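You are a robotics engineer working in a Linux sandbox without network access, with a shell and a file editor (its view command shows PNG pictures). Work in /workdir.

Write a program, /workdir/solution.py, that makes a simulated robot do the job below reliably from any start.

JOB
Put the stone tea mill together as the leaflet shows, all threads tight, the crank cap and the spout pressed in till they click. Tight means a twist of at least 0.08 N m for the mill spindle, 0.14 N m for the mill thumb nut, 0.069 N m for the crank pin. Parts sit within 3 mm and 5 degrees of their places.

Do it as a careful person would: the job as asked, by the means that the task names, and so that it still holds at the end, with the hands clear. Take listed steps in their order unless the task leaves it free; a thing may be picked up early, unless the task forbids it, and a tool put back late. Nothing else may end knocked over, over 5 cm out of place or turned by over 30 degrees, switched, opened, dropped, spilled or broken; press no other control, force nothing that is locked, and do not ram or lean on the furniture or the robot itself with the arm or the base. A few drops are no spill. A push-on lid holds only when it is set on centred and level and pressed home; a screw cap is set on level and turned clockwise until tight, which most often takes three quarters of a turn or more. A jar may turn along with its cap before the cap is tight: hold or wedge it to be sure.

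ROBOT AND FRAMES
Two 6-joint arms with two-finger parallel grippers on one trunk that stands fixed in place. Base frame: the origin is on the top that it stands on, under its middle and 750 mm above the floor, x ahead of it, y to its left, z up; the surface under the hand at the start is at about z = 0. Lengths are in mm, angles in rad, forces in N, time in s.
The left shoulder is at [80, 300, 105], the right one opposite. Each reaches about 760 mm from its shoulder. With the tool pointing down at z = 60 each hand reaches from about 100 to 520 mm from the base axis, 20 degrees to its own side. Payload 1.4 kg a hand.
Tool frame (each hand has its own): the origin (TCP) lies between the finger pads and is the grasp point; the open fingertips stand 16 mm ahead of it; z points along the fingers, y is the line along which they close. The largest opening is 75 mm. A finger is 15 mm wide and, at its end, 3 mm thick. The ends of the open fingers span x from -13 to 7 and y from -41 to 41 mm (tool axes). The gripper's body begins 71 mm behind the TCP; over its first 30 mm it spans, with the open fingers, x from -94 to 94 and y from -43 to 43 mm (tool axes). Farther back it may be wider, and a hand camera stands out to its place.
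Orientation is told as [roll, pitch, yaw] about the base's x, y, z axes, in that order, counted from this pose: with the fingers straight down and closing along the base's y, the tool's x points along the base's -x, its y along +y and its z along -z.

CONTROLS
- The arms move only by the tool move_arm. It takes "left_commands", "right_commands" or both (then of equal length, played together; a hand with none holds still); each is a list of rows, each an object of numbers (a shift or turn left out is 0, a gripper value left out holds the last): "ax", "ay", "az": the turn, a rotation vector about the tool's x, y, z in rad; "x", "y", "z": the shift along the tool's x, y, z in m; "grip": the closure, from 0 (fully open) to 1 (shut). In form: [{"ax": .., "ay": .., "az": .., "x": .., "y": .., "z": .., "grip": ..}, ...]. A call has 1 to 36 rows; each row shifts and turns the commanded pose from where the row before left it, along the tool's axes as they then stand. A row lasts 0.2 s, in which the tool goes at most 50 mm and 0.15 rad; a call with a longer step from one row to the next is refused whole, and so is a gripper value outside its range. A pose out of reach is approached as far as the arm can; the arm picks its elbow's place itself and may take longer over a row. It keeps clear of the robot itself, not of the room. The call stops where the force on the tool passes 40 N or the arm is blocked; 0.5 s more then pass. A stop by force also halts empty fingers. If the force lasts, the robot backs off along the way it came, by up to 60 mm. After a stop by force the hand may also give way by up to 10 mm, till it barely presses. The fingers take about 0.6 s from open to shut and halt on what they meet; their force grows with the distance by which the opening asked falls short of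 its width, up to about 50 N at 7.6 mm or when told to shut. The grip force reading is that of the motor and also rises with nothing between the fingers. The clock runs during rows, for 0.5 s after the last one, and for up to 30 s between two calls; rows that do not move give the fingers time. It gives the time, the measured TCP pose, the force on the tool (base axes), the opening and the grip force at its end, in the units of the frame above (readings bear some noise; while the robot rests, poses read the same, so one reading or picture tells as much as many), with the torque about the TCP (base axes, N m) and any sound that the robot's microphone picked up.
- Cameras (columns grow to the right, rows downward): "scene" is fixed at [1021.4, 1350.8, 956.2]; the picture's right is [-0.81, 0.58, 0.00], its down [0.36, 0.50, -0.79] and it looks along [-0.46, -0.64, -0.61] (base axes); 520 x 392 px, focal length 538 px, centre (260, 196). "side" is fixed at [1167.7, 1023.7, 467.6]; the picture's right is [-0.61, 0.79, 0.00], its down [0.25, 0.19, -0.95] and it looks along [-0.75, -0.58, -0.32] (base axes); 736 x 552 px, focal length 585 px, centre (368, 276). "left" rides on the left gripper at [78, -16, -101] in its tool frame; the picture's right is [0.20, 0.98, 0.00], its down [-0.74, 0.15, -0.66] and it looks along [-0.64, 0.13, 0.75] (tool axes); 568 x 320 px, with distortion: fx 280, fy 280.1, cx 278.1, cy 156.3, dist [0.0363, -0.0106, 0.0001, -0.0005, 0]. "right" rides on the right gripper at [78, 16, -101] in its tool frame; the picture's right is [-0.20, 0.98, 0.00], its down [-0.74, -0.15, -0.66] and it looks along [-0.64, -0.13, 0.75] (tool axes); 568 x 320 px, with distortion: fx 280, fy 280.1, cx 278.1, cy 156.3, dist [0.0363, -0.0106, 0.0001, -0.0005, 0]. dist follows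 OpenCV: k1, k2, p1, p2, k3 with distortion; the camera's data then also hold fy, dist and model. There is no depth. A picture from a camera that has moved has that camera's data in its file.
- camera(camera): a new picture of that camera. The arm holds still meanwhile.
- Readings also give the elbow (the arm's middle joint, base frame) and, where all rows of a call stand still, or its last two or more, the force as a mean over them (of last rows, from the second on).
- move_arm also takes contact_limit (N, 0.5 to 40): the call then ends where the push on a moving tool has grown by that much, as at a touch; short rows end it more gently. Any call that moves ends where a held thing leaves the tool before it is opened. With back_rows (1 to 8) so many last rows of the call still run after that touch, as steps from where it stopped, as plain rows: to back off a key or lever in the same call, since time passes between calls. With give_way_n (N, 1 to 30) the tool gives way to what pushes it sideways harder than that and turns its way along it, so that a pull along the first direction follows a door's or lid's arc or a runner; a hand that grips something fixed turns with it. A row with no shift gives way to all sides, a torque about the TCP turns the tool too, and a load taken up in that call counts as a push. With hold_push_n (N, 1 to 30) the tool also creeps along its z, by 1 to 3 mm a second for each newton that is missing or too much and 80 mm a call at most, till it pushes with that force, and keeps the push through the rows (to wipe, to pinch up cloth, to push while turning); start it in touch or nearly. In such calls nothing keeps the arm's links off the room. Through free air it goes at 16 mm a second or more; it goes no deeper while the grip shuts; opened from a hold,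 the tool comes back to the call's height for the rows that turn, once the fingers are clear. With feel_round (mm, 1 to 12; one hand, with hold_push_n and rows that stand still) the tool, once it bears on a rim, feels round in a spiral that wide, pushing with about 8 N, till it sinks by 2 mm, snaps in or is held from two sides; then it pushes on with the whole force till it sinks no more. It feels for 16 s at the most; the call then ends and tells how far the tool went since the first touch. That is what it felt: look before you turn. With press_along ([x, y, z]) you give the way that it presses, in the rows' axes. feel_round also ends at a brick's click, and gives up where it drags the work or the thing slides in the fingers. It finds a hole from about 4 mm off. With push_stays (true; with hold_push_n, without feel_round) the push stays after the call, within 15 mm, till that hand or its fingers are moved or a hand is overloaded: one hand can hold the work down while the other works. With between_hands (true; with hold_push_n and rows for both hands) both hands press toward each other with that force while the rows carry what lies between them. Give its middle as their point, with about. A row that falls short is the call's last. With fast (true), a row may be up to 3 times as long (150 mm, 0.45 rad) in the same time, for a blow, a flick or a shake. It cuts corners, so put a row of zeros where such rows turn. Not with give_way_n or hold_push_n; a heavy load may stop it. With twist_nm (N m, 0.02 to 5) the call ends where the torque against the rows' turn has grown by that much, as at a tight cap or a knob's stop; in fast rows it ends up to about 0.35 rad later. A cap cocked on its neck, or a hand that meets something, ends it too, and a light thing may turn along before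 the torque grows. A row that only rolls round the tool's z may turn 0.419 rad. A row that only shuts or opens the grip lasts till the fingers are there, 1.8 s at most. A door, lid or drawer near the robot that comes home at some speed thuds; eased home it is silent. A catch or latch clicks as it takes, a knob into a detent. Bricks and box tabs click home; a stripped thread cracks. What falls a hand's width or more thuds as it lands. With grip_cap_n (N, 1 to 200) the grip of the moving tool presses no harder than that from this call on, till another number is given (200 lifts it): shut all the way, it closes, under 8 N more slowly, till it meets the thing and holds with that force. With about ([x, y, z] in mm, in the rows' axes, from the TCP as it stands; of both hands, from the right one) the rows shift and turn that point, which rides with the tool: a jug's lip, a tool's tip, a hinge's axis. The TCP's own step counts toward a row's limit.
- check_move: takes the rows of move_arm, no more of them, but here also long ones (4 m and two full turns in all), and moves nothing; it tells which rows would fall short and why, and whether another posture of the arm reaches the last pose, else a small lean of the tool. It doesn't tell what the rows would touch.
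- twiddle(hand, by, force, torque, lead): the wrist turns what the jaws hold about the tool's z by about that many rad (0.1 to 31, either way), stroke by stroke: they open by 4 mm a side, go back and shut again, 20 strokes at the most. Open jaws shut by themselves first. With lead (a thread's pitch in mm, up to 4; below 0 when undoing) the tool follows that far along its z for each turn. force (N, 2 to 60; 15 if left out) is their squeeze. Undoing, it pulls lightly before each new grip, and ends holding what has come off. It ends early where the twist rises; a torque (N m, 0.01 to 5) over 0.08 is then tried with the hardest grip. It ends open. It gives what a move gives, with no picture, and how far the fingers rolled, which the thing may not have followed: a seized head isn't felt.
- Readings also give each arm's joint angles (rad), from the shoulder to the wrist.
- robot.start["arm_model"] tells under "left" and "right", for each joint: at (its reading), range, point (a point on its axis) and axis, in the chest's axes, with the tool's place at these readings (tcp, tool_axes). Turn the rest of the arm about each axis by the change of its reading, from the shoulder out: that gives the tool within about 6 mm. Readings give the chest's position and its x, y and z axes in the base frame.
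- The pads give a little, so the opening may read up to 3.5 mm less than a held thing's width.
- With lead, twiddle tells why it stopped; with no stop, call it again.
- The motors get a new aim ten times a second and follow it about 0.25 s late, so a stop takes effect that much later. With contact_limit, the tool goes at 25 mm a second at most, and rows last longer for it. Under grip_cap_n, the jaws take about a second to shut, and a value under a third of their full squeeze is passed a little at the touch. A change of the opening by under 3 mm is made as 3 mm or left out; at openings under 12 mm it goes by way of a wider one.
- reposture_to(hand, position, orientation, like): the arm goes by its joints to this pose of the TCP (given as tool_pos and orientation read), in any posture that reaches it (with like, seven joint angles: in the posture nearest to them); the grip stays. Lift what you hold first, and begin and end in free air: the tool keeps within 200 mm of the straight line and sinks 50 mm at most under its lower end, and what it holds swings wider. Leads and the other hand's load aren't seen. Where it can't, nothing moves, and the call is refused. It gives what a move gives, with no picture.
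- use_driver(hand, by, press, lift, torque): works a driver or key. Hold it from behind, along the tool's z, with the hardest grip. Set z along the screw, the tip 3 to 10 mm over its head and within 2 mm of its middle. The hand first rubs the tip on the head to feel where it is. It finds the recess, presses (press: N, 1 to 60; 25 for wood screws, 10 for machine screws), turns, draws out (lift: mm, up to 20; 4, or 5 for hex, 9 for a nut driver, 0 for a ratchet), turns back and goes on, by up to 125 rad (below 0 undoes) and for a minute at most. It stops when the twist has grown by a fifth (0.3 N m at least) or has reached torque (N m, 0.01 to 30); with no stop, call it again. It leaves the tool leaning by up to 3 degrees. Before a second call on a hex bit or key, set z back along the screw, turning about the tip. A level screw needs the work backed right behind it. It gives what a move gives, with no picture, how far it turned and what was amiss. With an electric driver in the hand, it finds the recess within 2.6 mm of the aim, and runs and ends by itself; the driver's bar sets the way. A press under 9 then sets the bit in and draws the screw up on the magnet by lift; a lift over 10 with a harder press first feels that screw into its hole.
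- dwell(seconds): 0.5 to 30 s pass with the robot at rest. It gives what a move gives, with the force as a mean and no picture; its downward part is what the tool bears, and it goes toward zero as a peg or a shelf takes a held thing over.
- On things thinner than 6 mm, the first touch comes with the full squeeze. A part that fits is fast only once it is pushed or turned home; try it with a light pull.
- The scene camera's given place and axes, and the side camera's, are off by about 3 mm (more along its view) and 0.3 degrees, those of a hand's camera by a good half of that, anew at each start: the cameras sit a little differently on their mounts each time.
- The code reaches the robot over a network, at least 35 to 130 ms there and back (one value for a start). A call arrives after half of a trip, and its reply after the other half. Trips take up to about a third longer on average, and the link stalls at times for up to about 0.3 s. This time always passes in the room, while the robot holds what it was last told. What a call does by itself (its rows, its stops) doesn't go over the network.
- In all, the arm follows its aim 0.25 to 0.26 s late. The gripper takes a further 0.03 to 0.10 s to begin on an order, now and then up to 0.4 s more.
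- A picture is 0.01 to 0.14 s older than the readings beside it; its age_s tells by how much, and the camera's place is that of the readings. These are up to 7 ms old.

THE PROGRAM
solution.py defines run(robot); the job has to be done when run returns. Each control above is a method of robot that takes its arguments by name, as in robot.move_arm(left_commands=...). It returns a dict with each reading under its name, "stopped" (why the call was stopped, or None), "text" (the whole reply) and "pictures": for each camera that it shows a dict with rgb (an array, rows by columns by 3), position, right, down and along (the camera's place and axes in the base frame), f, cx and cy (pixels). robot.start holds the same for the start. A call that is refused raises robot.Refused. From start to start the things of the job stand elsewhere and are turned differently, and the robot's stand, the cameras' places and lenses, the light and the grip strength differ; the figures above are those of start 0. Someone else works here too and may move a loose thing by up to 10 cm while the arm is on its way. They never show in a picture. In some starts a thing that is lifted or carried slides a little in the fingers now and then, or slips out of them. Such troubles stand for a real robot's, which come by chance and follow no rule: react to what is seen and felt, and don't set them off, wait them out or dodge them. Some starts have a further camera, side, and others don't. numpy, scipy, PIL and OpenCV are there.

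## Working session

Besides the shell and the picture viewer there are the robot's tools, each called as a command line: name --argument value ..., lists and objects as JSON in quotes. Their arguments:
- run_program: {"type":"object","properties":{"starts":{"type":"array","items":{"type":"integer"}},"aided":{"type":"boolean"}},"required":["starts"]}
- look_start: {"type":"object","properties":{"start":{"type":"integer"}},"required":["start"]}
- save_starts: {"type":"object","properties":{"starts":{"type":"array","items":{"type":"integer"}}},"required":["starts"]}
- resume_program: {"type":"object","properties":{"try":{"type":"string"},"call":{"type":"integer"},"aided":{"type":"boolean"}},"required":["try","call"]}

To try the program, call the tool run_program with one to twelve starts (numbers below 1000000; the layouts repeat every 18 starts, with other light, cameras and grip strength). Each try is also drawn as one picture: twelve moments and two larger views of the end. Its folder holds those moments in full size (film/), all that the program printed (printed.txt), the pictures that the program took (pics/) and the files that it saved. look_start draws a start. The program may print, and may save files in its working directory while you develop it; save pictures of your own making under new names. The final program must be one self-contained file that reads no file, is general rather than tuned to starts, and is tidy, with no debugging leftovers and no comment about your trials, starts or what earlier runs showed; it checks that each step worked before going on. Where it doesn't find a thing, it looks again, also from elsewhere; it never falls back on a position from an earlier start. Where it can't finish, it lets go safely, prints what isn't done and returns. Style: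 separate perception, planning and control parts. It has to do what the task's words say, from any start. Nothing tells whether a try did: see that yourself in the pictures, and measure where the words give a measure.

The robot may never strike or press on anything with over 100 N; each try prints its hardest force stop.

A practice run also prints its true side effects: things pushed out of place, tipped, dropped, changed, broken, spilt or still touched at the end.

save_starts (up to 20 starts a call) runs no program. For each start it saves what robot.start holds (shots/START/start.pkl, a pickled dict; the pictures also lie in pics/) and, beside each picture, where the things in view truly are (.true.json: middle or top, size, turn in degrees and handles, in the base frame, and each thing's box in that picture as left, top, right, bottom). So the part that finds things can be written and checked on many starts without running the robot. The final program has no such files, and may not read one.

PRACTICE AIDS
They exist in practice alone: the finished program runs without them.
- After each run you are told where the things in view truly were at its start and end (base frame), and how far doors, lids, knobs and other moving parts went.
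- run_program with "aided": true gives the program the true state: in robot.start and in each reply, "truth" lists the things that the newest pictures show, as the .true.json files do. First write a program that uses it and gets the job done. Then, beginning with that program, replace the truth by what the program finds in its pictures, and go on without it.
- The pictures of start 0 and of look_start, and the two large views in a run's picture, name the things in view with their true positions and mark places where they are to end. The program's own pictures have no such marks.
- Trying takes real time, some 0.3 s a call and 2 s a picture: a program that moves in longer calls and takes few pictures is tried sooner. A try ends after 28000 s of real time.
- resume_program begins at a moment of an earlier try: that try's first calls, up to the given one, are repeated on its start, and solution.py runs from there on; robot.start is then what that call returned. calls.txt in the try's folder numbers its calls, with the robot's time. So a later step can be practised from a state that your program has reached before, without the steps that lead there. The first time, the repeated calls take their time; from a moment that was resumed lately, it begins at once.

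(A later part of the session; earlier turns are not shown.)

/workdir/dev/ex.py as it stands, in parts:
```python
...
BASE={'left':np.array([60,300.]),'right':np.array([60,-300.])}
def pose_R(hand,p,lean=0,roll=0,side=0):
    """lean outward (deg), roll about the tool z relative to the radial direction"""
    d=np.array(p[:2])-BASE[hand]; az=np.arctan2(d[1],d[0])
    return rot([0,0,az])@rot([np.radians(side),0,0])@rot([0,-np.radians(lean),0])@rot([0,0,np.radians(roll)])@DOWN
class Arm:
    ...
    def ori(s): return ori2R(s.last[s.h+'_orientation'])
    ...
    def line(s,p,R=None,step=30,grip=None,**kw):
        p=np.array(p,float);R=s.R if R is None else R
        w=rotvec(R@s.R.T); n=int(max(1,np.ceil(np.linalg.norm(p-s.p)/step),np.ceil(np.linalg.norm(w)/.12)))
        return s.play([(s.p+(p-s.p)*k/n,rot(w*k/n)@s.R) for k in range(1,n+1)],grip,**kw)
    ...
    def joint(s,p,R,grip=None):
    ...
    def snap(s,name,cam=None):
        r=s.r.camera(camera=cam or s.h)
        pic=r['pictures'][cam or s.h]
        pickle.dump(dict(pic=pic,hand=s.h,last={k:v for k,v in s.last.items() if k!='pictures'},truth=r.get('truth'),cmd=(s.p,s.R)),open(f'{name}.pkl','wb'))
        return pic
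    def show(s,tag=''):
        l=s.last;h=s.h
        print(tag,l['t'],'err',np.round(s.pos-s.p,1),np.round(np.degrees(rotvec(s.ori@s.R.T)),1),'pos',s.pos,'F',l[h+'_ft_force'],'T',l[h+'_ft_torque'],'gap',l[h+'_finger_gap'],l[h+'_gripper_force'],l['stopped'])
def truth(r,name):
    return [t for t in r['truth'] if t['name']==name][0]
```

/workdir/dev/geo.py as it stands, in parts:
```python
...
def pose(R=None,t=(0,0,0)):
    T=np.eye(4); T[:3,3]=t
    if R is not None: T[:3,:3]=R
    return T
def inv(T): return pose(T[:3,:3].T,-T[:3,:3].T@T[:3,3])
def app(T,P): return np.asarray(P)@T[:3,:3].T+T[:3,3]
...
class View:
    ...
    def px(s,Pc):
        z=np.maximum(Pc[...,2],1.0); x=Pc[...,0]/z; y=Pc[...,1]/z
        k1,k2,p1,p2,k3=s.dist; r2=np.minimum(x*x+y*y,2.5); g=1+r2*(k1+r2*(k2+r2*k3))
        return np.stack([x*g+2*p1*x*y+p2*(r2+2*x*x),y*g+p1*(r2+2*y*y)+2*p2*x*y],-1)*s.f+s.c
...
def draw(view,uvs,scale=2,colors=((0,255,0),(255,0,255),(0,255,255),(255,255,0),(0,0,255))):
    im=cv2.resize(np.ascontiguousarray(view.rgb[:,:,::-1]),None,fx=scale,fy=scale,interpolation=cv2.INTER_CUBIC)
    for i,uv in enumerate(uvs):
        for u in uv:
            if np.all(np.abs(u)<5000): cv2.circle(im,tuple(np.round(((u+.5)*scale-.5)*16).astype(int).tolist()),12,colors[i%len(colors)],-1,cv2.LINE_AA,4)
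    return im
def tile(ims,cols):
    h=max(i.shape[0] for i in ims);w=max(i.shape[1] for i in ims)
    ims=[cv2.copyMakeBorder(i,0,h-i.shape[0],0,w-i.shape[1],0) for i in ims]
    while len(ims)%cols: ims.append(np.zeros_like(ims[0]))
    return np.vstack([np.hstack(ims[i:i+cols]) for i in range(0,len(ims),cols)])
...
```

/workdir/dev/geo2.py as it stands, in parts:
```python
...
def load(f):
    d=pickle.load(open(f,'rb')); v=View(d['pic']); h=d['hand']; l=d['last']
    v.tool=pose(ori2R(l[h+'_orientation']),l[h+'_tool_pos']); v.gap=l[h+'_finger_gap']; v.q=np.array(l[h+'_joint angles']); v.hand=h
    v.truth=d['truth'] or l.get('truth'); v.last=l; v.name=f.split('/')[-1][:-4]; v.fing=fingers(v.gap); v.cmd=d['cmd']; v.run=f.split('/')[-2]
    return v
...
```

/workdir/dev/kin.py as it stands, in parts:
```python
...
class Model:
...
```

View /workdir/tmp/a.png

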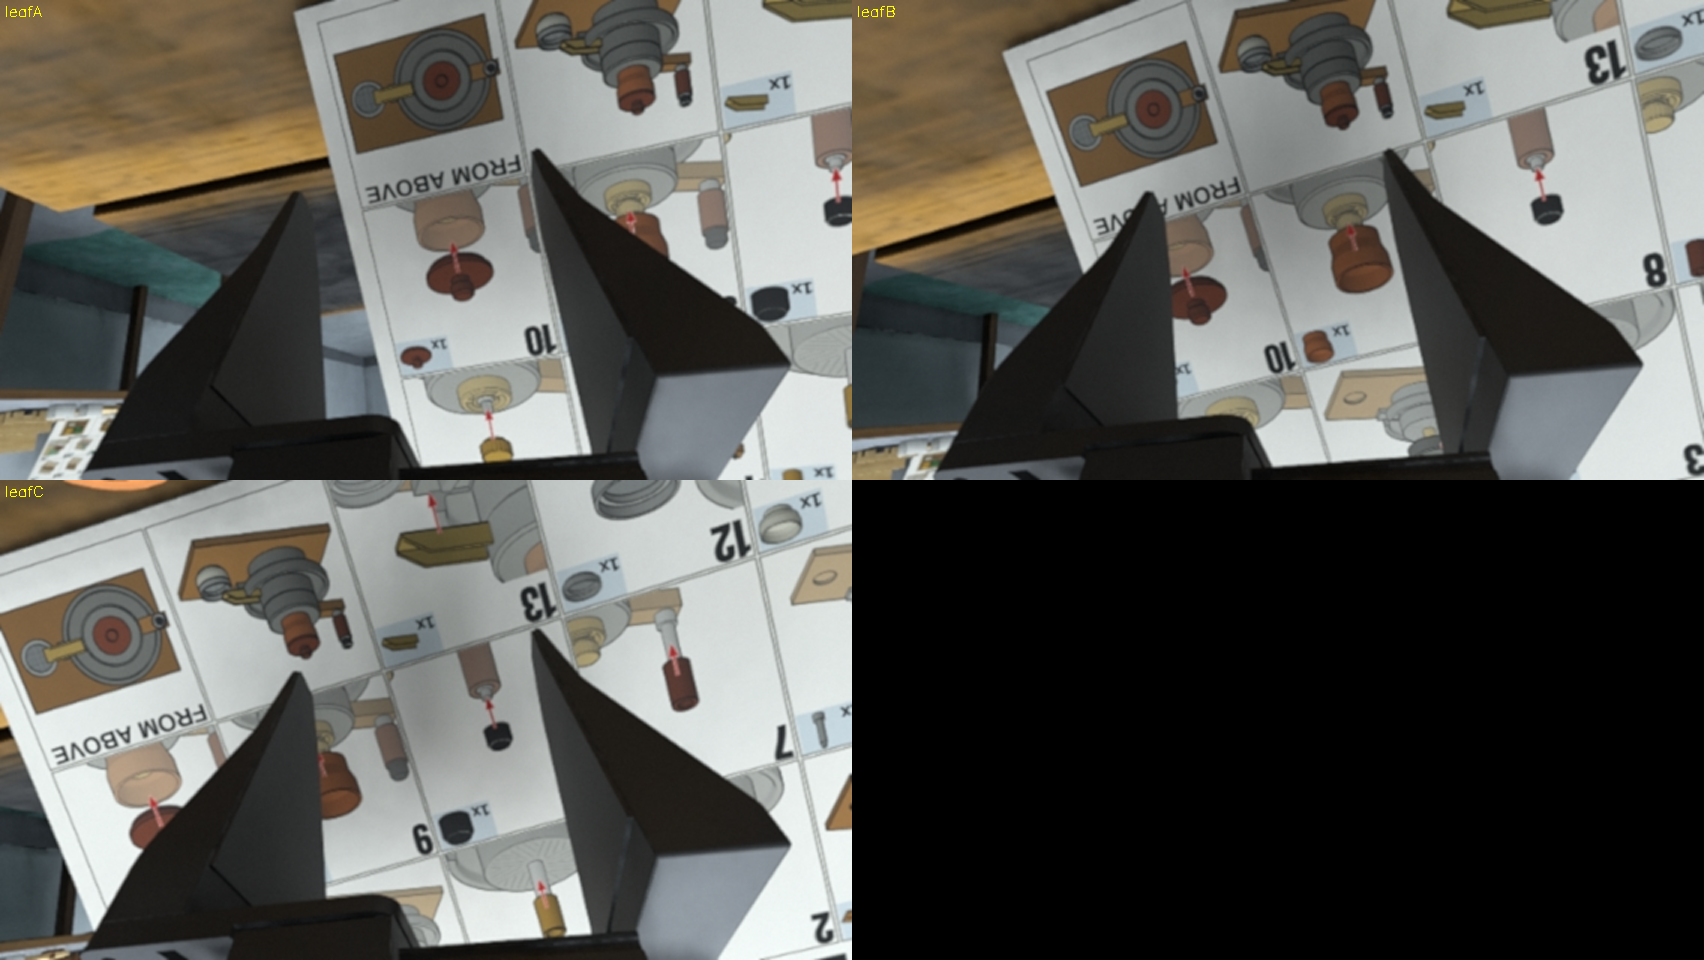

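View /workdir/tmp/b.png

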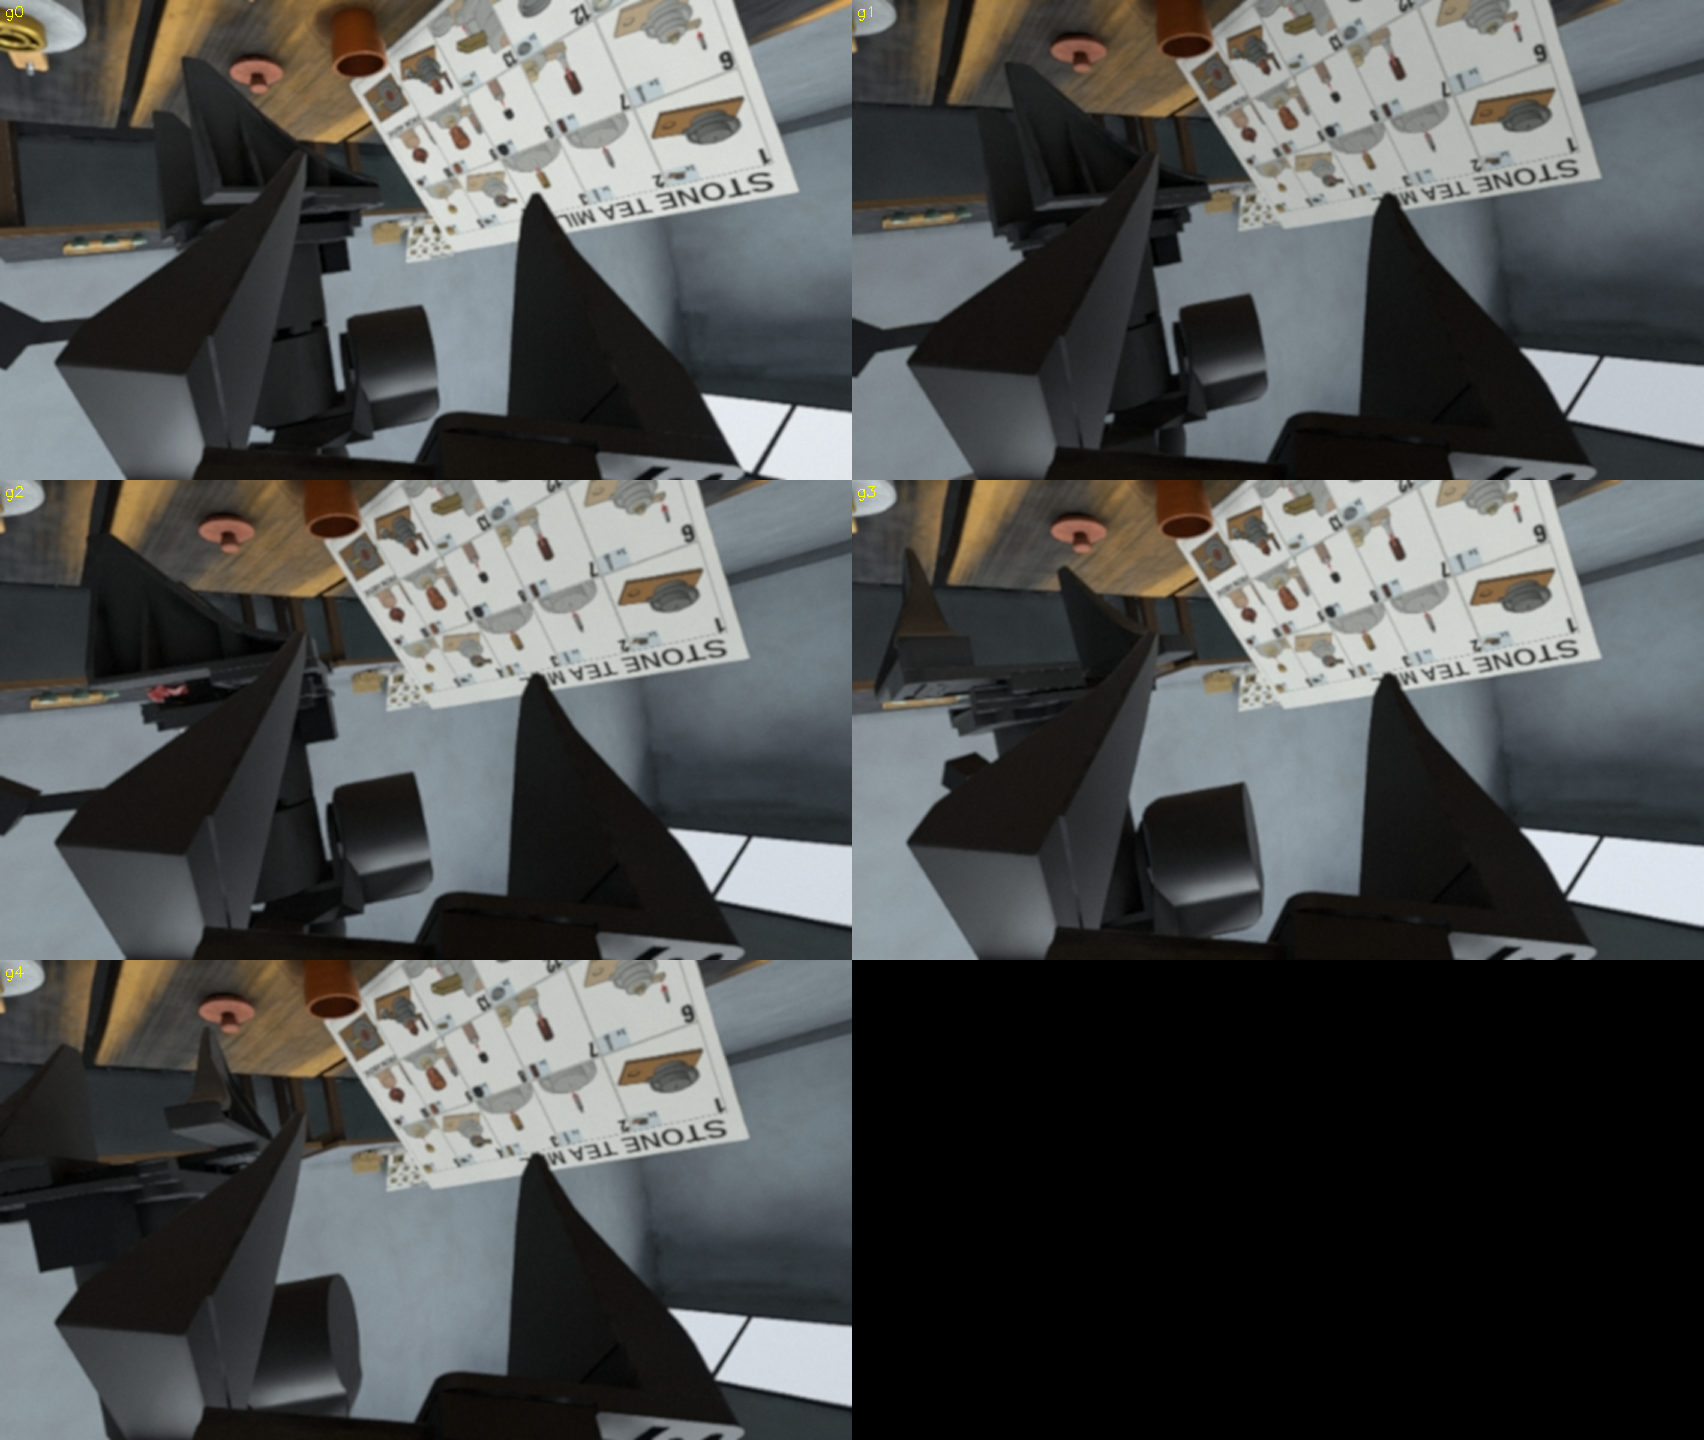

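```bash
cd /workdir; cat > tmp/m1.py <<'E'
import sys; sys.path.insert(0,'dev')
from geo2 import *
import re
print(open('runs/006_start1/calls.txt').read()[-1500:])
from ex import pose_R
ims=[]
for n,roll in (('g0',-38),('g1',-38),('g2',0),('g3',50),('g4',90)):
    v=load(f'runs/006_start1/{n}.pkl')
    T=pose(pose_R('right',[300,-110,160],2,roll),[300,-110,160])
    P=[]
    for s in (1,-1):
        for z in np.arange(-60,17,4): P.append((7,s*37.5,z))
        for x in np.arange(-90,8,10): P.append((x,s*37.5,-60))
    C=[(78,16,-101)]
    uv=lambda P:v.px(app(inv(v.T)@T,np.array(P,float)))
    v.rgb=(255*(v.rgb/255.)**.5).astype(np.uint8)
    ims.append(draw(v,[uv(P),uv(C)],3)[:800,:900])
cv2.imwrite('tmp/a.png',tile([ims[0],ims[2],ims[3],ims[4]],2))
E
python3 tmp/m1.py
```

```text
1 0.1 s check_move
2 1.6 s move_arm
3 1.6 s check_move
4 3.2 s move_arm
5 3.3 s camera
6 3.4 s check_move
7 4.3 s move_arm
8 4.4 s camera
9 4.5 s check_move
10 5.7 s move_arm
11 5.7 s camera
12 5.8 s check_move
13 7.8 s move_arm
14 7.8 s check_move
15 9.6 s move_arm
16 9.7 s check_move
17 11.1 s move_arm
18 11.1 s check_move
19 13.5 s move_arm
20 13.6 s camera
21 13.7 s check_move
22 14.4 s move_arm
23 14.5 s camera
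24 14.6 s check_move
25 16.3 s move_arm
26 16.4 s camera
27 16.5 s check_move
28 18.5 s move_arm
29 18.5 s camera
30 18.6 s check_move
31 20.4 s move_arm
32 20.5 s camera
```

View /workdir/tmp/a.png

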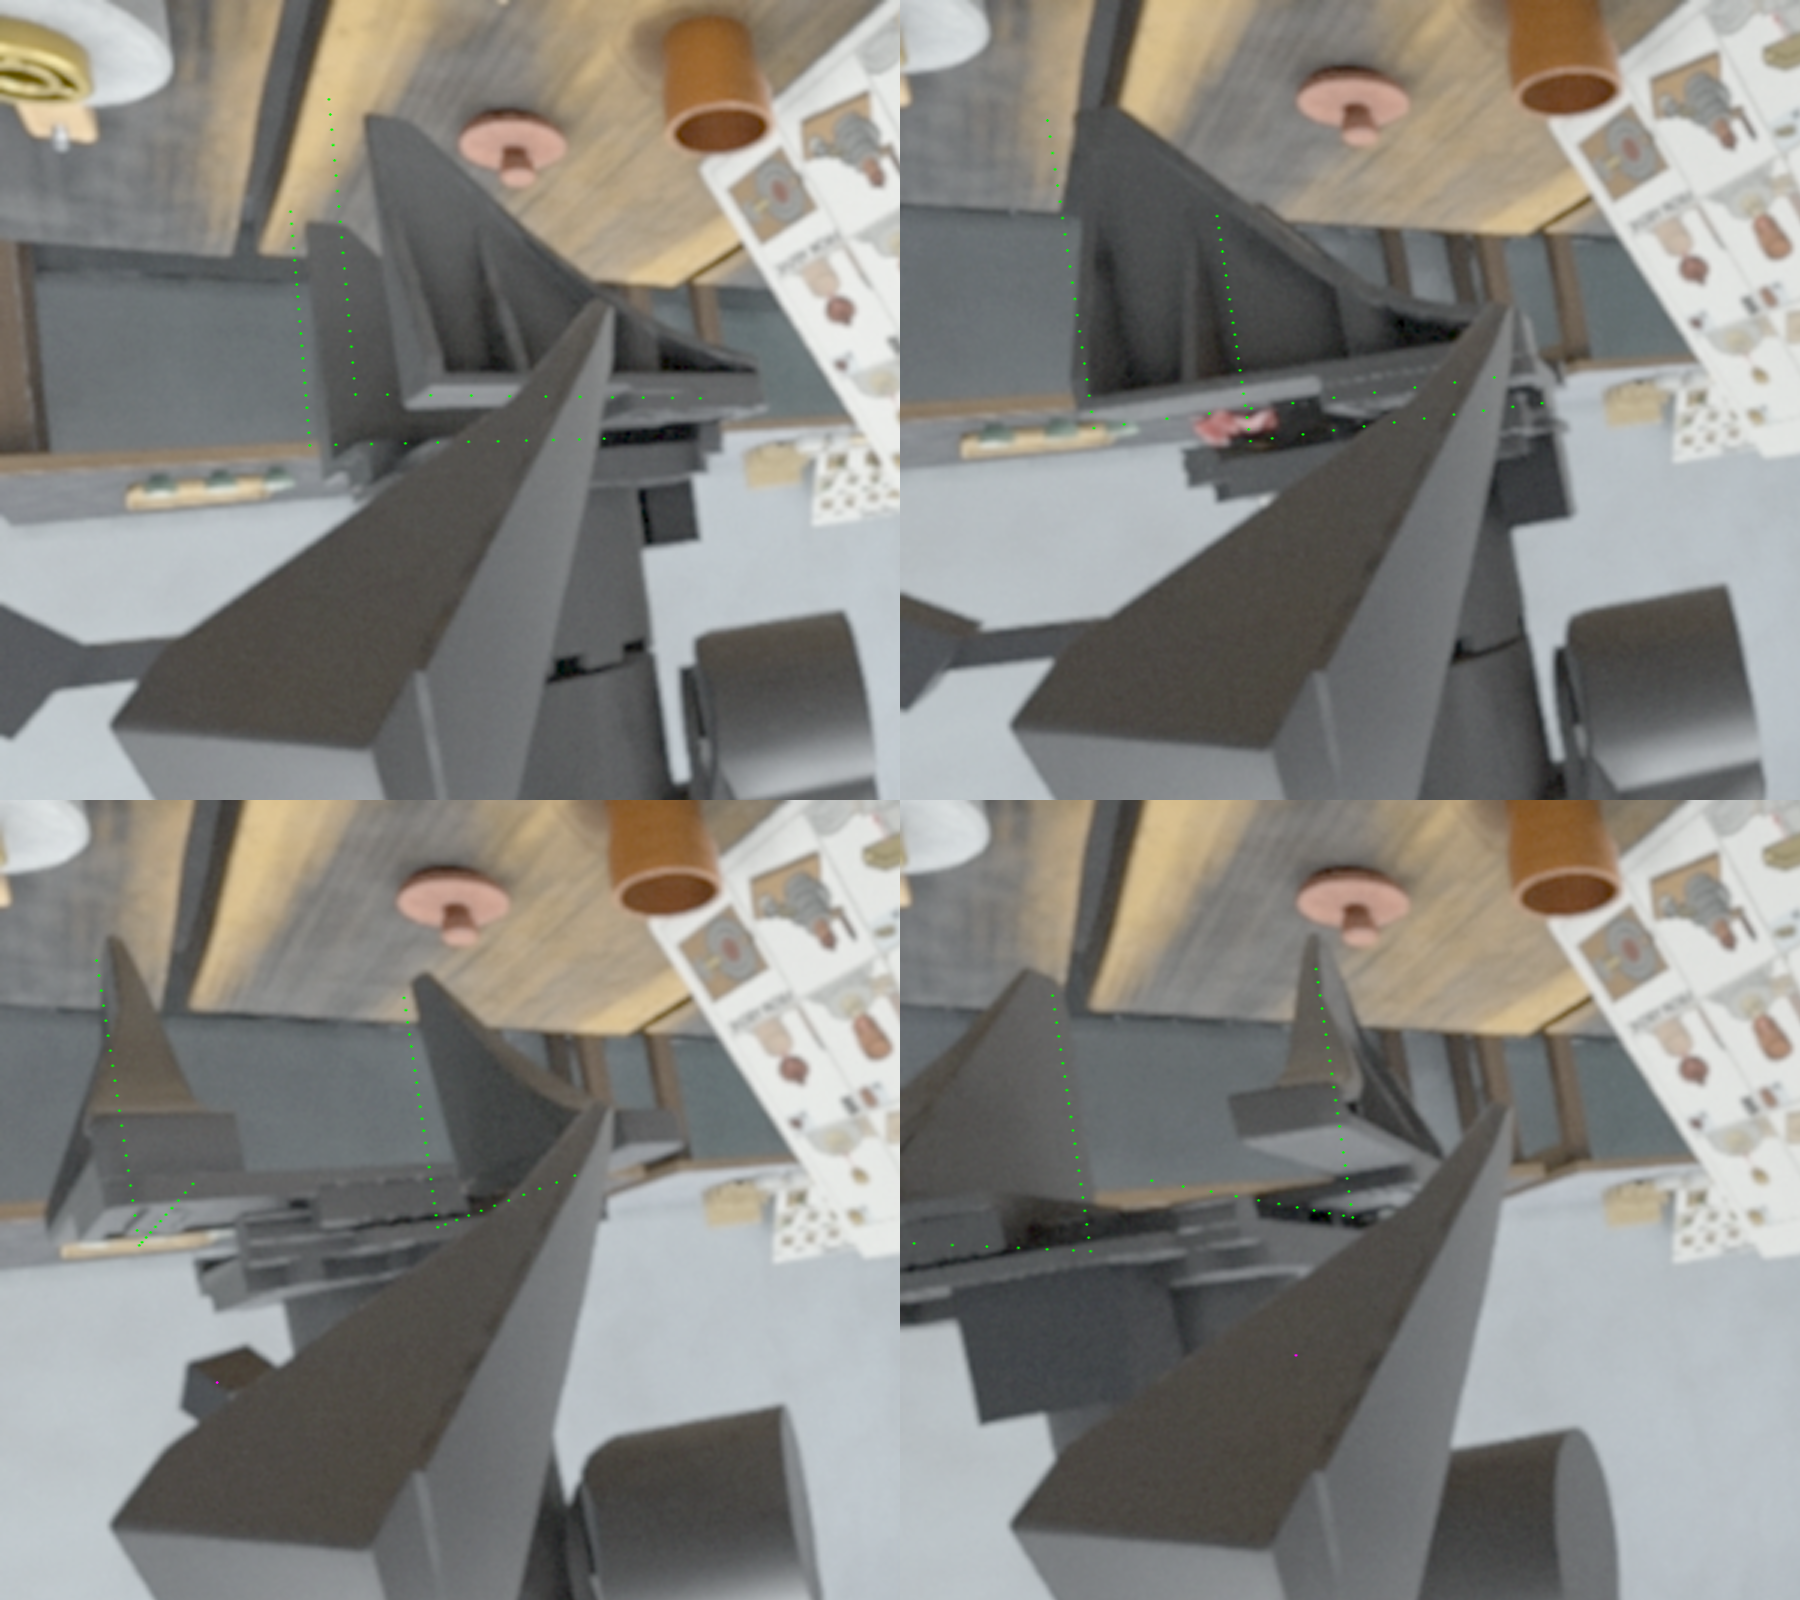

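```bash
cd /workdir
cat > solution.py <<'E'
import sys; sys.path.insert(0,'/workdir/dev')
from ex import *
def run(robot):
    L=Arm(robot,'left')
    m=truth(robot.start,'mill base'); yaw=np.radians(m['yaw']); c=np.array(m['centre'][:2])-40*np.array([np.cos(yaw),np.sin(yaw)])
    print(m,c)
    d=c-BASE['left']; d/=np.linalg.norm(d)
    n=np.array([-d[1],d[0]])
    p=c+d*128+n*35
    R=pose_R('left',np.r_[p,0],30)
    L.joint([380,330,230],pose_R('left',[380,330,0],30))
    L.joint(np.r_[p,200],R)
    L.line(np.r_[p,100]); L.show('start')
    print('cam',L.pos+L.ori@np.array([78,-16,-101]))
    for z in range(90,25,-10):
        L.line(np.r_[p,z],step=2,contact_limit=10); L.show(z); print('cam',L.pos+L.ori@np.array([78,-16,-101]))
        if L.last['stopped']: print(L.last['text']); break
    L.snap('end'); L.snap('side','side'); L.snap('scene','scene')
    L.line(np.r_[p,200])
E
```

```text
(no output)
```

run_program --starts '[0]' --aided true

```text
start 0: the program ran to its end; ended at 18 s after 16 calls; force stops 0; side effects: none; picture: runs/007_start0/film.png
truly, at the start (base frame, mm): mill base middle [278.0, 500.0, 55.0], turned 89.0 degrees; brass sleeve middle [271.0, 318.0, 30.0], turned 93.0 degrees; runner stone middle [468.0, 688.0, 23.0], turned -112.0 degrees; crank grip middle [339.0, 321.0, 32.0], turned 93.0 degrees; copper hopper middle [117.0, 558.0, 25.0], turned 119.0 degrees; hopper lid middle [203.0, 826.0, 17.0], turned 74.0 degrees; powder bowl middle [517.0, 156.0, 17.0], turned 88.0 degrees; powder sieve middle [415.0, 155.0, 9.0], turned 69.0 degrees; mill spindle middle [275.0, 250.0, 40.0], turned 93.0 degrees; mill thumb nut middle [410.0, 256.0, 18.0], turned 93.0 degrees; crank pin middle [343.0, 253.0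, 43.0], turned 93.0 degrees; crank cap middle [407.0, 324.0, 18.0], turned 93.0 degrees; bamboo spout middle [462.0, 421.0, 9.0], turned 103.0 degrees; paper cup middle [388.0, -293.0, 73.0], turned 101.0 degrees; peg board middle [341.0, 287.0, 10.0], turned 93.0 degrees; paper cup middle [397.0, -53.0, 73.0], turned 102.0 degrees
truly, at the end (base frame, mm): mill base middle [278.0, 500.0, 55.0], turned 89.0 degrees; brass sleeve middle [271.0, 318.0, 30.0], turned 93.0 degrees; runner stone middle [468.0, 688.0, 23.0], turned -112.0 degrees; crank grip middle [339.0, 321.0, 32.0], turned 93.0 degrees; copper hopper middle [117.0, 558.0, 25.0], turned 119.0 degrees; hopper lid middle [203.0, 826.0, 17.0], turned 74.0 degrees; powder bowl middle [517.0, 156.0, 17.0], turned 88.0 degrees; powder sieve middle [415.0, 155.0, 9.0], turned 69.0 degrees; mill spindle middle [275.0, 250.0, 40.0], turned 93.0 degrees; mill thumb nut middle [410.0, 256.0, 18.0], turned 93.0 degrees; crank pin middle [343.0, 253.0, 43.0], turned 93.0 degrees; crank cap middle [407.0, 324.0, 18.0], turned 93.0 degrees; bamboo spout middle [462.0, 421.0, 9.0], turned 103.0 degrees; paper cup middle [388.0, -293.0, 73.0], turned 101.0 degrees; paper cup middle [397.0, -53.0, 73.0], turned 102.0 degrees; peg board middle [341.0, 287.0, 10.0], turned 93.0 degrees
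{'name': 'mill base', 'centre': [278.0, 500.0, 55.0], 'size': [250.0, 164.0, 110.0], 'yaw': 89.0, 'tilt': 0, 'foot_top_z': [0.0, 110.0]} [277.30190374 460.00609219]
start 5.1 err [ 0.5 -0.5  1.5] [ 0.1  0.1 -0.2] pos [360.1 563.6 101.5] F [1.4, 1.4, 0.1] T [-0.02, 0.01, -0.01] gap 75.1 0.1 None
cam [281.86944365 473.7724134  149.99726527]
90 6.7 err [0.5 0.6 3. ] [ 0.2 -0.  -0.1] pos [360.1 564.7  93. ] F [1.8, 1.0, 0.4] T [-0.02, 0.08, 0.02] gap 75.1 0.0 None
cam [281.90399593 474.58898661 141.02489161]
80 8.2 err [ 0.8 -0.2  2.9] [ 0.3 -0.  -0.2] pos [360.4 563.9  82.9] F [0.8, 1.5, 0.3] T [-0.01, 0.01, -0.03] gap 75.1 0.0 None
cam [282.09646268 473.87487434 130.91075704]
70 10.0 err [0.7 0.2 3.3] [ 0.2  0.  -0.1] pos [360.3 564.3  73.3] F [-0.8, -0.4, 0.6] T [0.02, -0.01, 0.02] gap 75.1 0.1 None
cam [282.17644783 474.25240377 121.56117496]
60 11.6 err [1.1 0.4 7.7] [ 0.3 -0.1 -0.1] pos [360.7 564.5  67.7] F [0.9, 2.2, 6.3] T [-0.58, 0.47, -0.09] gap 75.1 0.1 None
cam [282.43189977 474.32588083 115.48841615]
50 13.2 err [ 2.2 -0.2 17.7] [ 0.2 -0.7 -0.4] pos [361.8 563.9  67.7] F [-0.7, 2.2, 13.2] T [-1.38, 0.98, -0.27] gap 75.1 0.0 None
cam [282.62871947 474.14363858 114.78188531]
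40 14.8 err [ 2.5  0.1 27.9] [ 0.1 -1.2 -0.3] pos [362.1 564.2  67.9] F [1.1, 2.2, 17.8] T [-1.9, 1.55, -0.21] gap 75.1 0.1 None
cam [282.62094916 474.45930175 114.49063805]
30 16.3 err [ 3.   0.6 39.6] [ 0.8 -2.1 -0.3] pos [362.6 564.7  69.6] F [-1.0, 3.7, 23.8] T [-2.63, 2.0, -0.3] gap 75.1 0.0 None
cam [282.50877437 474.36832175 113.94617775]
```

```bash
cd /workdir
cat > tmp/m2.py <<'E'
import sys; sys.path.insert(0,'dev')
from ex import *
import json
np.set_printoptions(precision=2,suppress=True,linewidth=150)
s=pickle.load(open('shots/0/start.pkl','rb'))
print([k for k in s if k not in('pictures','text')])
print(s['arm_model']['left'])
M=Model(s,'left')
for i in range(7): print(i,M.R.T@(M.pt[i]-M.tcp),M.R.T@M.ax[i])
for k in range(18):
    s=pickle.load(open(f'shots/{k}/start.pkl','rb'))
    T={}
    import glob
    for f in glob.glob(f'shots/{k}/pics/*.true.json'):
        d=json.load(open(f)); d=d if isinstance(d,list) else d.get('things',d)
        for t in d: T[t['name']]=t
    m=T['mill base']; y=np.radians(m['yaw']); u=np.array([np.cos(y),np.sin(y)]); c=np.array(m['centre'][:2])-40*u
    h='left' if c[1]>100 else 'right'
    g=c+110*u-BASE[h]
    print(k,h,c,m['yaw'],'r_axis %.0f r_spout %.0f off-radial %.0f'%(np.linalg.norm(c-BASE[h]),np.linalg.norm(g),(m['yaw']-np.degrees(np.arctan2(g[1],g[0]))+180)%360-180),'side' in s['pictures'])
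E
python3 tmp/m2.py
```

```text
['stopped', 't', 'left_tool_pos', 'left_orientation', 'left_ft_force', 'left_ft_torque', 'left_finger_gap', 'left_gripper_force', 'left_joint angles', 'left_elbow', 'right_tool_pos', 'right_orientation', 'right_ft_force', 'right_ft_torque', 'right_finger_gap', 'right_gripper_force', 'right_joint angles', 'right_elbow', 'chest position', 'chest axes', 'arm_model']
{'at': [0.00681, 0.44, 0.0, 1.30254, 1.41494, 1.56573, 0.00681], 'range': [[-2.58309, 3.01942], [-1.53589, 2.05949], [0.0, 0.0], [0.03491, 3.05433], [-1.53589, 1.53589], [0.03491, 3.10669], [-2.05949, 2.05949]], 'point': [[60.0, 300.0, -40.9], [80.0, 299.8, 0.0], [80.0, 299.8, 0.0], [192.5, 299.1, 238.9], [444.1, 297.4, 256.1], [482.4, 297.1, 181.5], [442.4, 297.2, 146.8]], 'axis': [[0.0, 0.0, -1.0], [0.0068, 1.0, 0.0], [0.0, 0.0, 0.0], [0.0068, 1.0, 0.0], [0.0068, 1.0, 0.0], [0.9999, -0.0068, -0.0161], [0.0161, 0.0049, 0.9999]], 'slides': [False, False, False, False, False, False, False], 'tcp': [396.2, 296.6, 16.5], 'tool_axes': [[-0.9999, 0.0001, 0.0161], [0.0, 1.0, -0.0049], [-0.0161, -0.0049, -0.9999]]}
0 [335.24   3.68  62.79] [-0.02  0.    1.  ]
1 [315.9    3.28  21.57] [-0.01  1.   -0.01]
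2 [315.9    3.28  21.57] [0. 0. 0.]
3 [ 207.26    1.41 -219.11] [-0.01  1.   -0.01]
4 [ -44.04   -0.37 -240.35] [-0.01  1.   -0.01]
5 [ -83.53   -0.31 -166.37] [-1.   -0.01  0.  ]
6 [ -44.1    -0.04 -131.03] [ 0.  0. -1.]
0 left [277.3  460.01] 89.0 r_axis 270 r_spout 348 off-radial 38 True
1 right [317.09 -33.05] -93.0 r_axis 371 r_spout 296 off-radial -125 True
2 right [256.3  -91.01] -89.0 r_axis 287 r_spout 222 off-radial -116 True
3 left [278.3  455.01] 89.0 r_axis 268 r_spout 345 off-radial 39 True
4 left [277.3  536.01] 89.0 r_axis 321 r_spout 410 off-radial 31 True
5 left [283.79 528.1 ] 94.0 r_axis 320 r_spout 401 off-radial 37 True
6 left [305.4  553.02] 92.0 r_axis 352 r_spout 436 off-radial 36 True
7 right [ 301.09 -363.05] -93.0 r_axis 249 r_spout 292 off-radial -57 True
8 right [ 297.4  -102.02] -92.0 r_axis 309 r_spout 250 off-radial -113 True
9 left [308.7  534.01] 91.0 r_axis 341 r_spout 423 off-radial 37 True
10 right [312.3  -93.01] -89.0 r_axis 326 r_spout 272 off-radial -110 True
11 right [ 303.3  -357.01] -89.0 r_axis 250 r_spout 297 off-radial -55 True
12 right [ 315.3  -155.01] -89.0 r_axis 294 r_spout 260 off-radial -97 True
13 right [ 255.3  -103.01] -89.0 r_axis 277 r_spout 216 off-radial -113 True
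14 left [289.21 468.1 ] 86.0 r_axis 284 r_spout 365 off-radial 36 True
15 right [310.79 -85.1 ] -94.0 r_axis 330 r_spout 265 off-radial -117 True
16 right [300.6  -62.02] -88.0 r_axis 338 r_spout 276 off-radial -116 True
17 right [298. -64.] -90.0 r_axis 335 r_spout 269 off-radial -118 True
```

```bash
cd /workdir
sed -n 1,45p dev/multi.py; python3 - <<'E'
import pickle,json
print({k:round(v,2) for k,v in pickle.load(open('/workdir/tmp/mill2.pkl','rb'))[0].items()})
print({k:round(v,2) for k,v in pickle.load(open('/workdir/tmp/peg1.pkl','rb')).items()})
o=pickle.load(open('/workdir/tmp/oth1.pkl','rb')); o=o[0] if isinstance(o,tuple) else o
print({k:round(v,2) for k,v in o.items()})
print(open('/workdir/shots/0/pics/000_scene.true.json').read()[:2500])
s=pickle.load(open('/workdir/shots/0/start.pkl','rb'))
print({k:(v if k!='rgb' else v.shape) for k,v in s['pictures']['left'].items()})
E
```

```text
from geo import *
def visible(v,Tc,scene,k,P,tan):
    """Tc camera pose in world; scene list of (body,T)"""
    Pw=app(scene[k][1],P); Pc=app(inv(Tc),Pw); uv=v.px(Pc)
    ok=(Pc[:,2]>20)&(uv[:,0]>4)&(uv[:,0]<v.w-5)&(uv[:,1]>4)&(uv[:,1]<v.h-5)
    for body,T in scene:
        i=np.flatnonzero(ok)
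        if len(i): ok[i]&=~hidden(body,app(inv(T),Tc[:3,3]),app(inv(T),Pw[i]))
    i=np.flatnonzero(ok)
    if hasattr(v,'fing') and len(i):
        M=mount(v.hand); ok[i]&=~hidden(v.fing,M[:3,3],app(M,Pc[i]))
    d=v.px(app(inv(Tc),Pw+.5*tan@scene[k][1][:3,:3].T))-uv; d/=np.linalg.norm(d,axis=1)[:,None]+1e-9
    return ok,uv,np.c_[-d[:,1],d[:,0]]
def allpts(v,Tc,scene,step=4,vis=True):
    U=[];N=[];O=[];W=[]
    for k,(body,T) in enumerate(scene):
        P,tan,_=edges(body,app(inv(T),Tc[:3,3]),step); W.append(app(T,P))
        if vis:
            ok,uv,n=visible(v,Tc,scene,k,P,tan);U.append(uv);N.append(n);O.append(ok)
    if not vis: return np.vstack(W)
    return np.concatenate(O),np.vstack(U),np.vstack(N),np.vstack(W)
def camjac(v,Tc,W,n):
    Pc=app(inv(Tc),W); u0=v.px(Pc); J=[]
    for i in range(6):
        e=np.zeros(6);e[i]=1e-4
        J.append(((v.px(app(inv(twist(e)),Pc))-u0)*n).sum(1)/1e-4)
    return np.array(J).T
def shift_search(v,uv,n,rad):
    gx=cv2.Sobel(v.img,cv2.CV_32F,1,0)/8;gy=cv2.Sobel(v.img,cv2.CV_32F,0,1)/8
    s=np.arange(-rad,rad+1); S=np.zeros((len(s),len(s)))
    gx=cv2.copyMakeBorder(gx,rad,rad,rad,rad,0);gy=cv2.copyMakeBorder(gy,rad,rad,rad,rad,0)
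    for (x,y),(a,b) in zip(np.round(uv).astype(int),n):
        X=gx[y:y+2*rad+1,x:x+2*rad+1];Y=gy[y:y+2*rad+1,x:x+2*rad+1]
        g=np.linalg.norm(a*X+b*Y,axis=2);t=np.linalg.norm(b*X-a*Y,axis=2)
        S+=np.tanh(np.maximum(g-t,0)/6)
    S=cv2.GaussianBlur(S,(0,0),1.5); y,x=np.unravel_index(S.argmax(),S.shape)
    return np.array([x-rad,y-rad],float)
def measure(v,uv,n,half,sig):
    off,val=peaks(v,uv,n,half)
    sc=np.tanh(val/25)/(1+(off/(2*sig))**2)*(val>4); j=sc.argmax(1); i=np.arange(len(j))
    r=off[i,j]; w=np.tanh(val[i,j]/20)*(val[i,j]>4)/(1+(r/sig)**2)
    return r,w
def bundle(views,make,par,free,sched,step=4,prior=None,camsig=(8,.08),verbose=True):
    """make(par,v)->scene ; v.Tc is refined"""
    for half,sig in sched:
{'by': np.float64(81.97), 'bh': 16, 'pr': np.float64(52.0), 'z1': np.float64(61.14), 'R': np.float64(77.53), 'Ri': np.float64(70.11), 'zr': np.float64(78.16), 'zf': np.float64(66.8), 'r': np.float64(47.74), 'zt': np.float64(98.57), 'sr': np.float64(1.85), 'st': np.float64(109.02), 'dx': np.float64(124.13), 'dr': np.float64(21.28), 'tx': np.float64(87.71), 'ty': np.float64(13.62), 'tz': np.float64(61.9), 'tz0': 54, 'off': np.float64(40.02), 'Rf': np.float64(67.43)}
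{'ph': 10, 'px': np.float64(62.33), 'py': np.float64(97.13), 'sl_r': np.float64(10.74), 'sl_i': np.float64(7.6), 'sl_h': np.float64(39.79), 'g_r': np.float64(11.81), 'g_i': np.float64(6.36), 'g_h': np.float64(43.97), 'sp_r': np.float64(6.84), 'sp_z': np.float64(44.92), 'sp_t': np.float64(2.98), 'sp_h': np.float64(59.32), 'pi_f': np.float64(9.03), 'pi_fh': np.float64(12.35), 'pi_r': np.float64(5.86), 'pi_z': np.float64(56.11), 'pi_t': np.float64(3.0), 'pi_h': np.float64(65.12), 'n_r': np.float64(13.02), 'n_z': np.float64(16.71), 'n_t': np.float64(11.74), 'n_h': np.float64(17.1), 'c_r': np.float64(9.66), 'c_z': np.float64(7.17), 'c_t': np.float64(8.75), 'c_h': np.float64(13.6), 'c_m': np.float64(9.92), 'c_mz': np.float64(10.52)}
{'r_r': 48, 'r_z': np.float64(29.07), 'r_t': np.float64(46.31), 'r_h': np.float64(31.13), 'h_r': np.float64(21.27), 'h_h': 46, 'h_i': np.float64(16.65), 'h_a': np.float64(11.29), 'h_c': np.float64(8.21), 'a_x': 93, 'a_y': np.float64(11.7), 'a_z0': np.float64(8.74), 'a_z': np.float64(23.95), 's_x': np.float64(80.63), 's_z': np.float64(34.93), 's_r': np.float64(1.88), 'r_off': 22.5, 'ho_b': np.float64(25.37), 'ho_z': np.float64(14.29), 'ho_z2': np.float64(30.77), 'ho_r': 30, 'ho_h': 50, 'ho_i': np.float64(26.58), 'l_r': 30, 'l_z0': np.float64(9.49), 'l_z': np.float64(9.49), 'l_p': np.float64(26.0), 'l_k': np.float64(9.36), 'l_kz': np.float64(13.4), 'l_kh': np.float64(27.91), 'l_kt': np.float64(6.74), 'l_h': 33, 'b_f': np.float64(19.07), 'b_m': np.float64(22.73), 'b_mz': np.float64(7.33), 'b_r': 29, 'b_h': 34, 'b_i': np.float64(25.63), 'b_fi': np.float64(17.0), 'b_fz': np.float64(5.0), 'v_b': np.float64(24.0), 'v_z': np.float64(14.0), 'v_r': 29, 'v_h': 18, 'v_i': np.float64(26.09), 'v_m': np.float64(20.0), 'v_mz': np.float64(3.0), 't_x': 32.5, 't_y':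 np.float64(10.94), 't_i': np.float64(7.96), 't_h': 18, 't_k': np.float64(13.71), 't_n': np.float64(3.98), 't_f': np.float64(4.34)}
{"time_s": 0.0, "things": [{"name": "mill base", "centre": [278.0, 500.0, 55.0], "size": [250.0, 164.0, 110.0], "yaw": 89.0, "tilt": 0, "foot_top_z": [0.0, 110.0], "box": [249, 177, 353, 261]}, {"name": "brass sleeve", "centre": [271.0, 318.0, 30.0], "size": [22.0, 22.0, 40.0], "yaw": 93.0, "tilt": 0, "foot_top_z": [10.0, 50.0], "box": [259, 175, 266, 190]}, {"name": "runner stone", "centre": [468.0, 688.0, 23.0], "size": [141.0, 96.0, 46.0], "yaw": -112.0, "tilt": 0, "foot_top_z": [0.0, 46.0], "box": [264, 267, 305, 317]}, {"name": "crank grip", "centre": [339.0, 321.0, 32.0], "size": [24.0, 24.0, 44.0], "yaw": 93.0, "tilt": 0, "foot_top_z": [10.0, 54.0], "box": [240, 182, 248, 199]}, {"name": "copper hopper", "centre": [117.0, 558.0, 25.0], "size": [60.0, 60.0, 50.0], "yaw": 119.0, "tilt": 0, "foot_top_z": [0.0, 50.0], "box": [348, 192, 370, 219]}, {"name": "hopper lid", "centre": [203.0, 826.0, 17.0], "size": [60.0, 60.0, 33.0], "yaw": 74.0, "tilt": 0, "foot_top_z": [0.0, 33.0], "box": [397, 271, 423, 291]}, {"name": "powder bowl", "centre": [517.0, 156.0, 17.0], "size": [58.0, 58.0, 34.0], "yaw": 88.0, "tilt": 0, "foot_top_z": [0.0, 34.0], "box": [152, 178, 172, 196]}, {"name": "powder sieve", "centre": [415.0, 155.0, 9.0], "size": [58.0, 57.0, 18.0], "yaw": 69.0, "tilt": 0, "foot_top_z": [0.0, 18.0], "box": [183, 170, 203, 185]}, {"name": "mill spindle", "centre": [275.0, 250.0, 40.0], "size": [14.0, 14.0, 59.0], "yaw": 93.0, "tilt": 0, "foot_top_z": [10.0, 69.0], "box": [246, 160, 251, 178]}, {"name": "mill thumb nut", "centre": [410.0, 256.0, 18.0], "size": [26.0, 26.0, 17.0], "yaw": 93.0, "tilt": 0, "foot_top_z": [10.0, 27.0], "box":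 [207, 187, 216, 196]}, {"name": "crank pin", "centre": [343.0, 253.0, 43.0], "size": [18.0, 17.0, 65.0], "yaw": 93.0, "tilt": 0, "foot_top_z": [10.0, 75.0], "box": [227, 178, 233, 187]}, {"name": "crank cap", "centre": [407.0, 324.0, 18.0], "size": [20.0, 20.0, 16.0], "yaw": 93.0, "tilt": 0, "foot_top_z": [10.0, 26.0], "box": [221, 200, 229, 208]}, {"name": "bamboo spout", "centre": [462.0, 421.0, 9.0], "size": [65.0, 22.0, 18.0], "yaw": 103.0, "tilt": 0, "foot_top_z": [0.0, 18.0], "box": [216, 222, 239, 241]}, {"name": "paper cup", "centre": [388.0, -293.0, 73.0], "size": [89.0, 87.0, 146.0], "yaw": 101.0, "tilt": 0, "foot_top_z": [0.0, 146.0], "box": [117, 75, 145, 123]}, {"name": "peg board", "centre": [341.0, 287.0, 10.0], "size": [125.0, 195.0, 20.0], "yaw": 93.0, "tilt": 0, "foot_top_z": [0.0, 20.0], "box": [198,
{'position': array([319.7, 280.9, 223.4]), 'right': array([-2.011e-01,  9.796e-01, -9.000e-04]), 'down': array([0.7489, 0.1543, 0.6445]), 'along': array([ 0.6315,  0.1289, -0.7646]), 'f': 280.0, 'cx': 278.1, 'cy': 156.3, 'fy': 280.1, 'dist': array([ 0.0363, -0.0106,  0.0001, -0.0005,  0.    ]), 'model': 'radial', 'age_s': 0.114, 'rgb': (320, 568, 3)}
```

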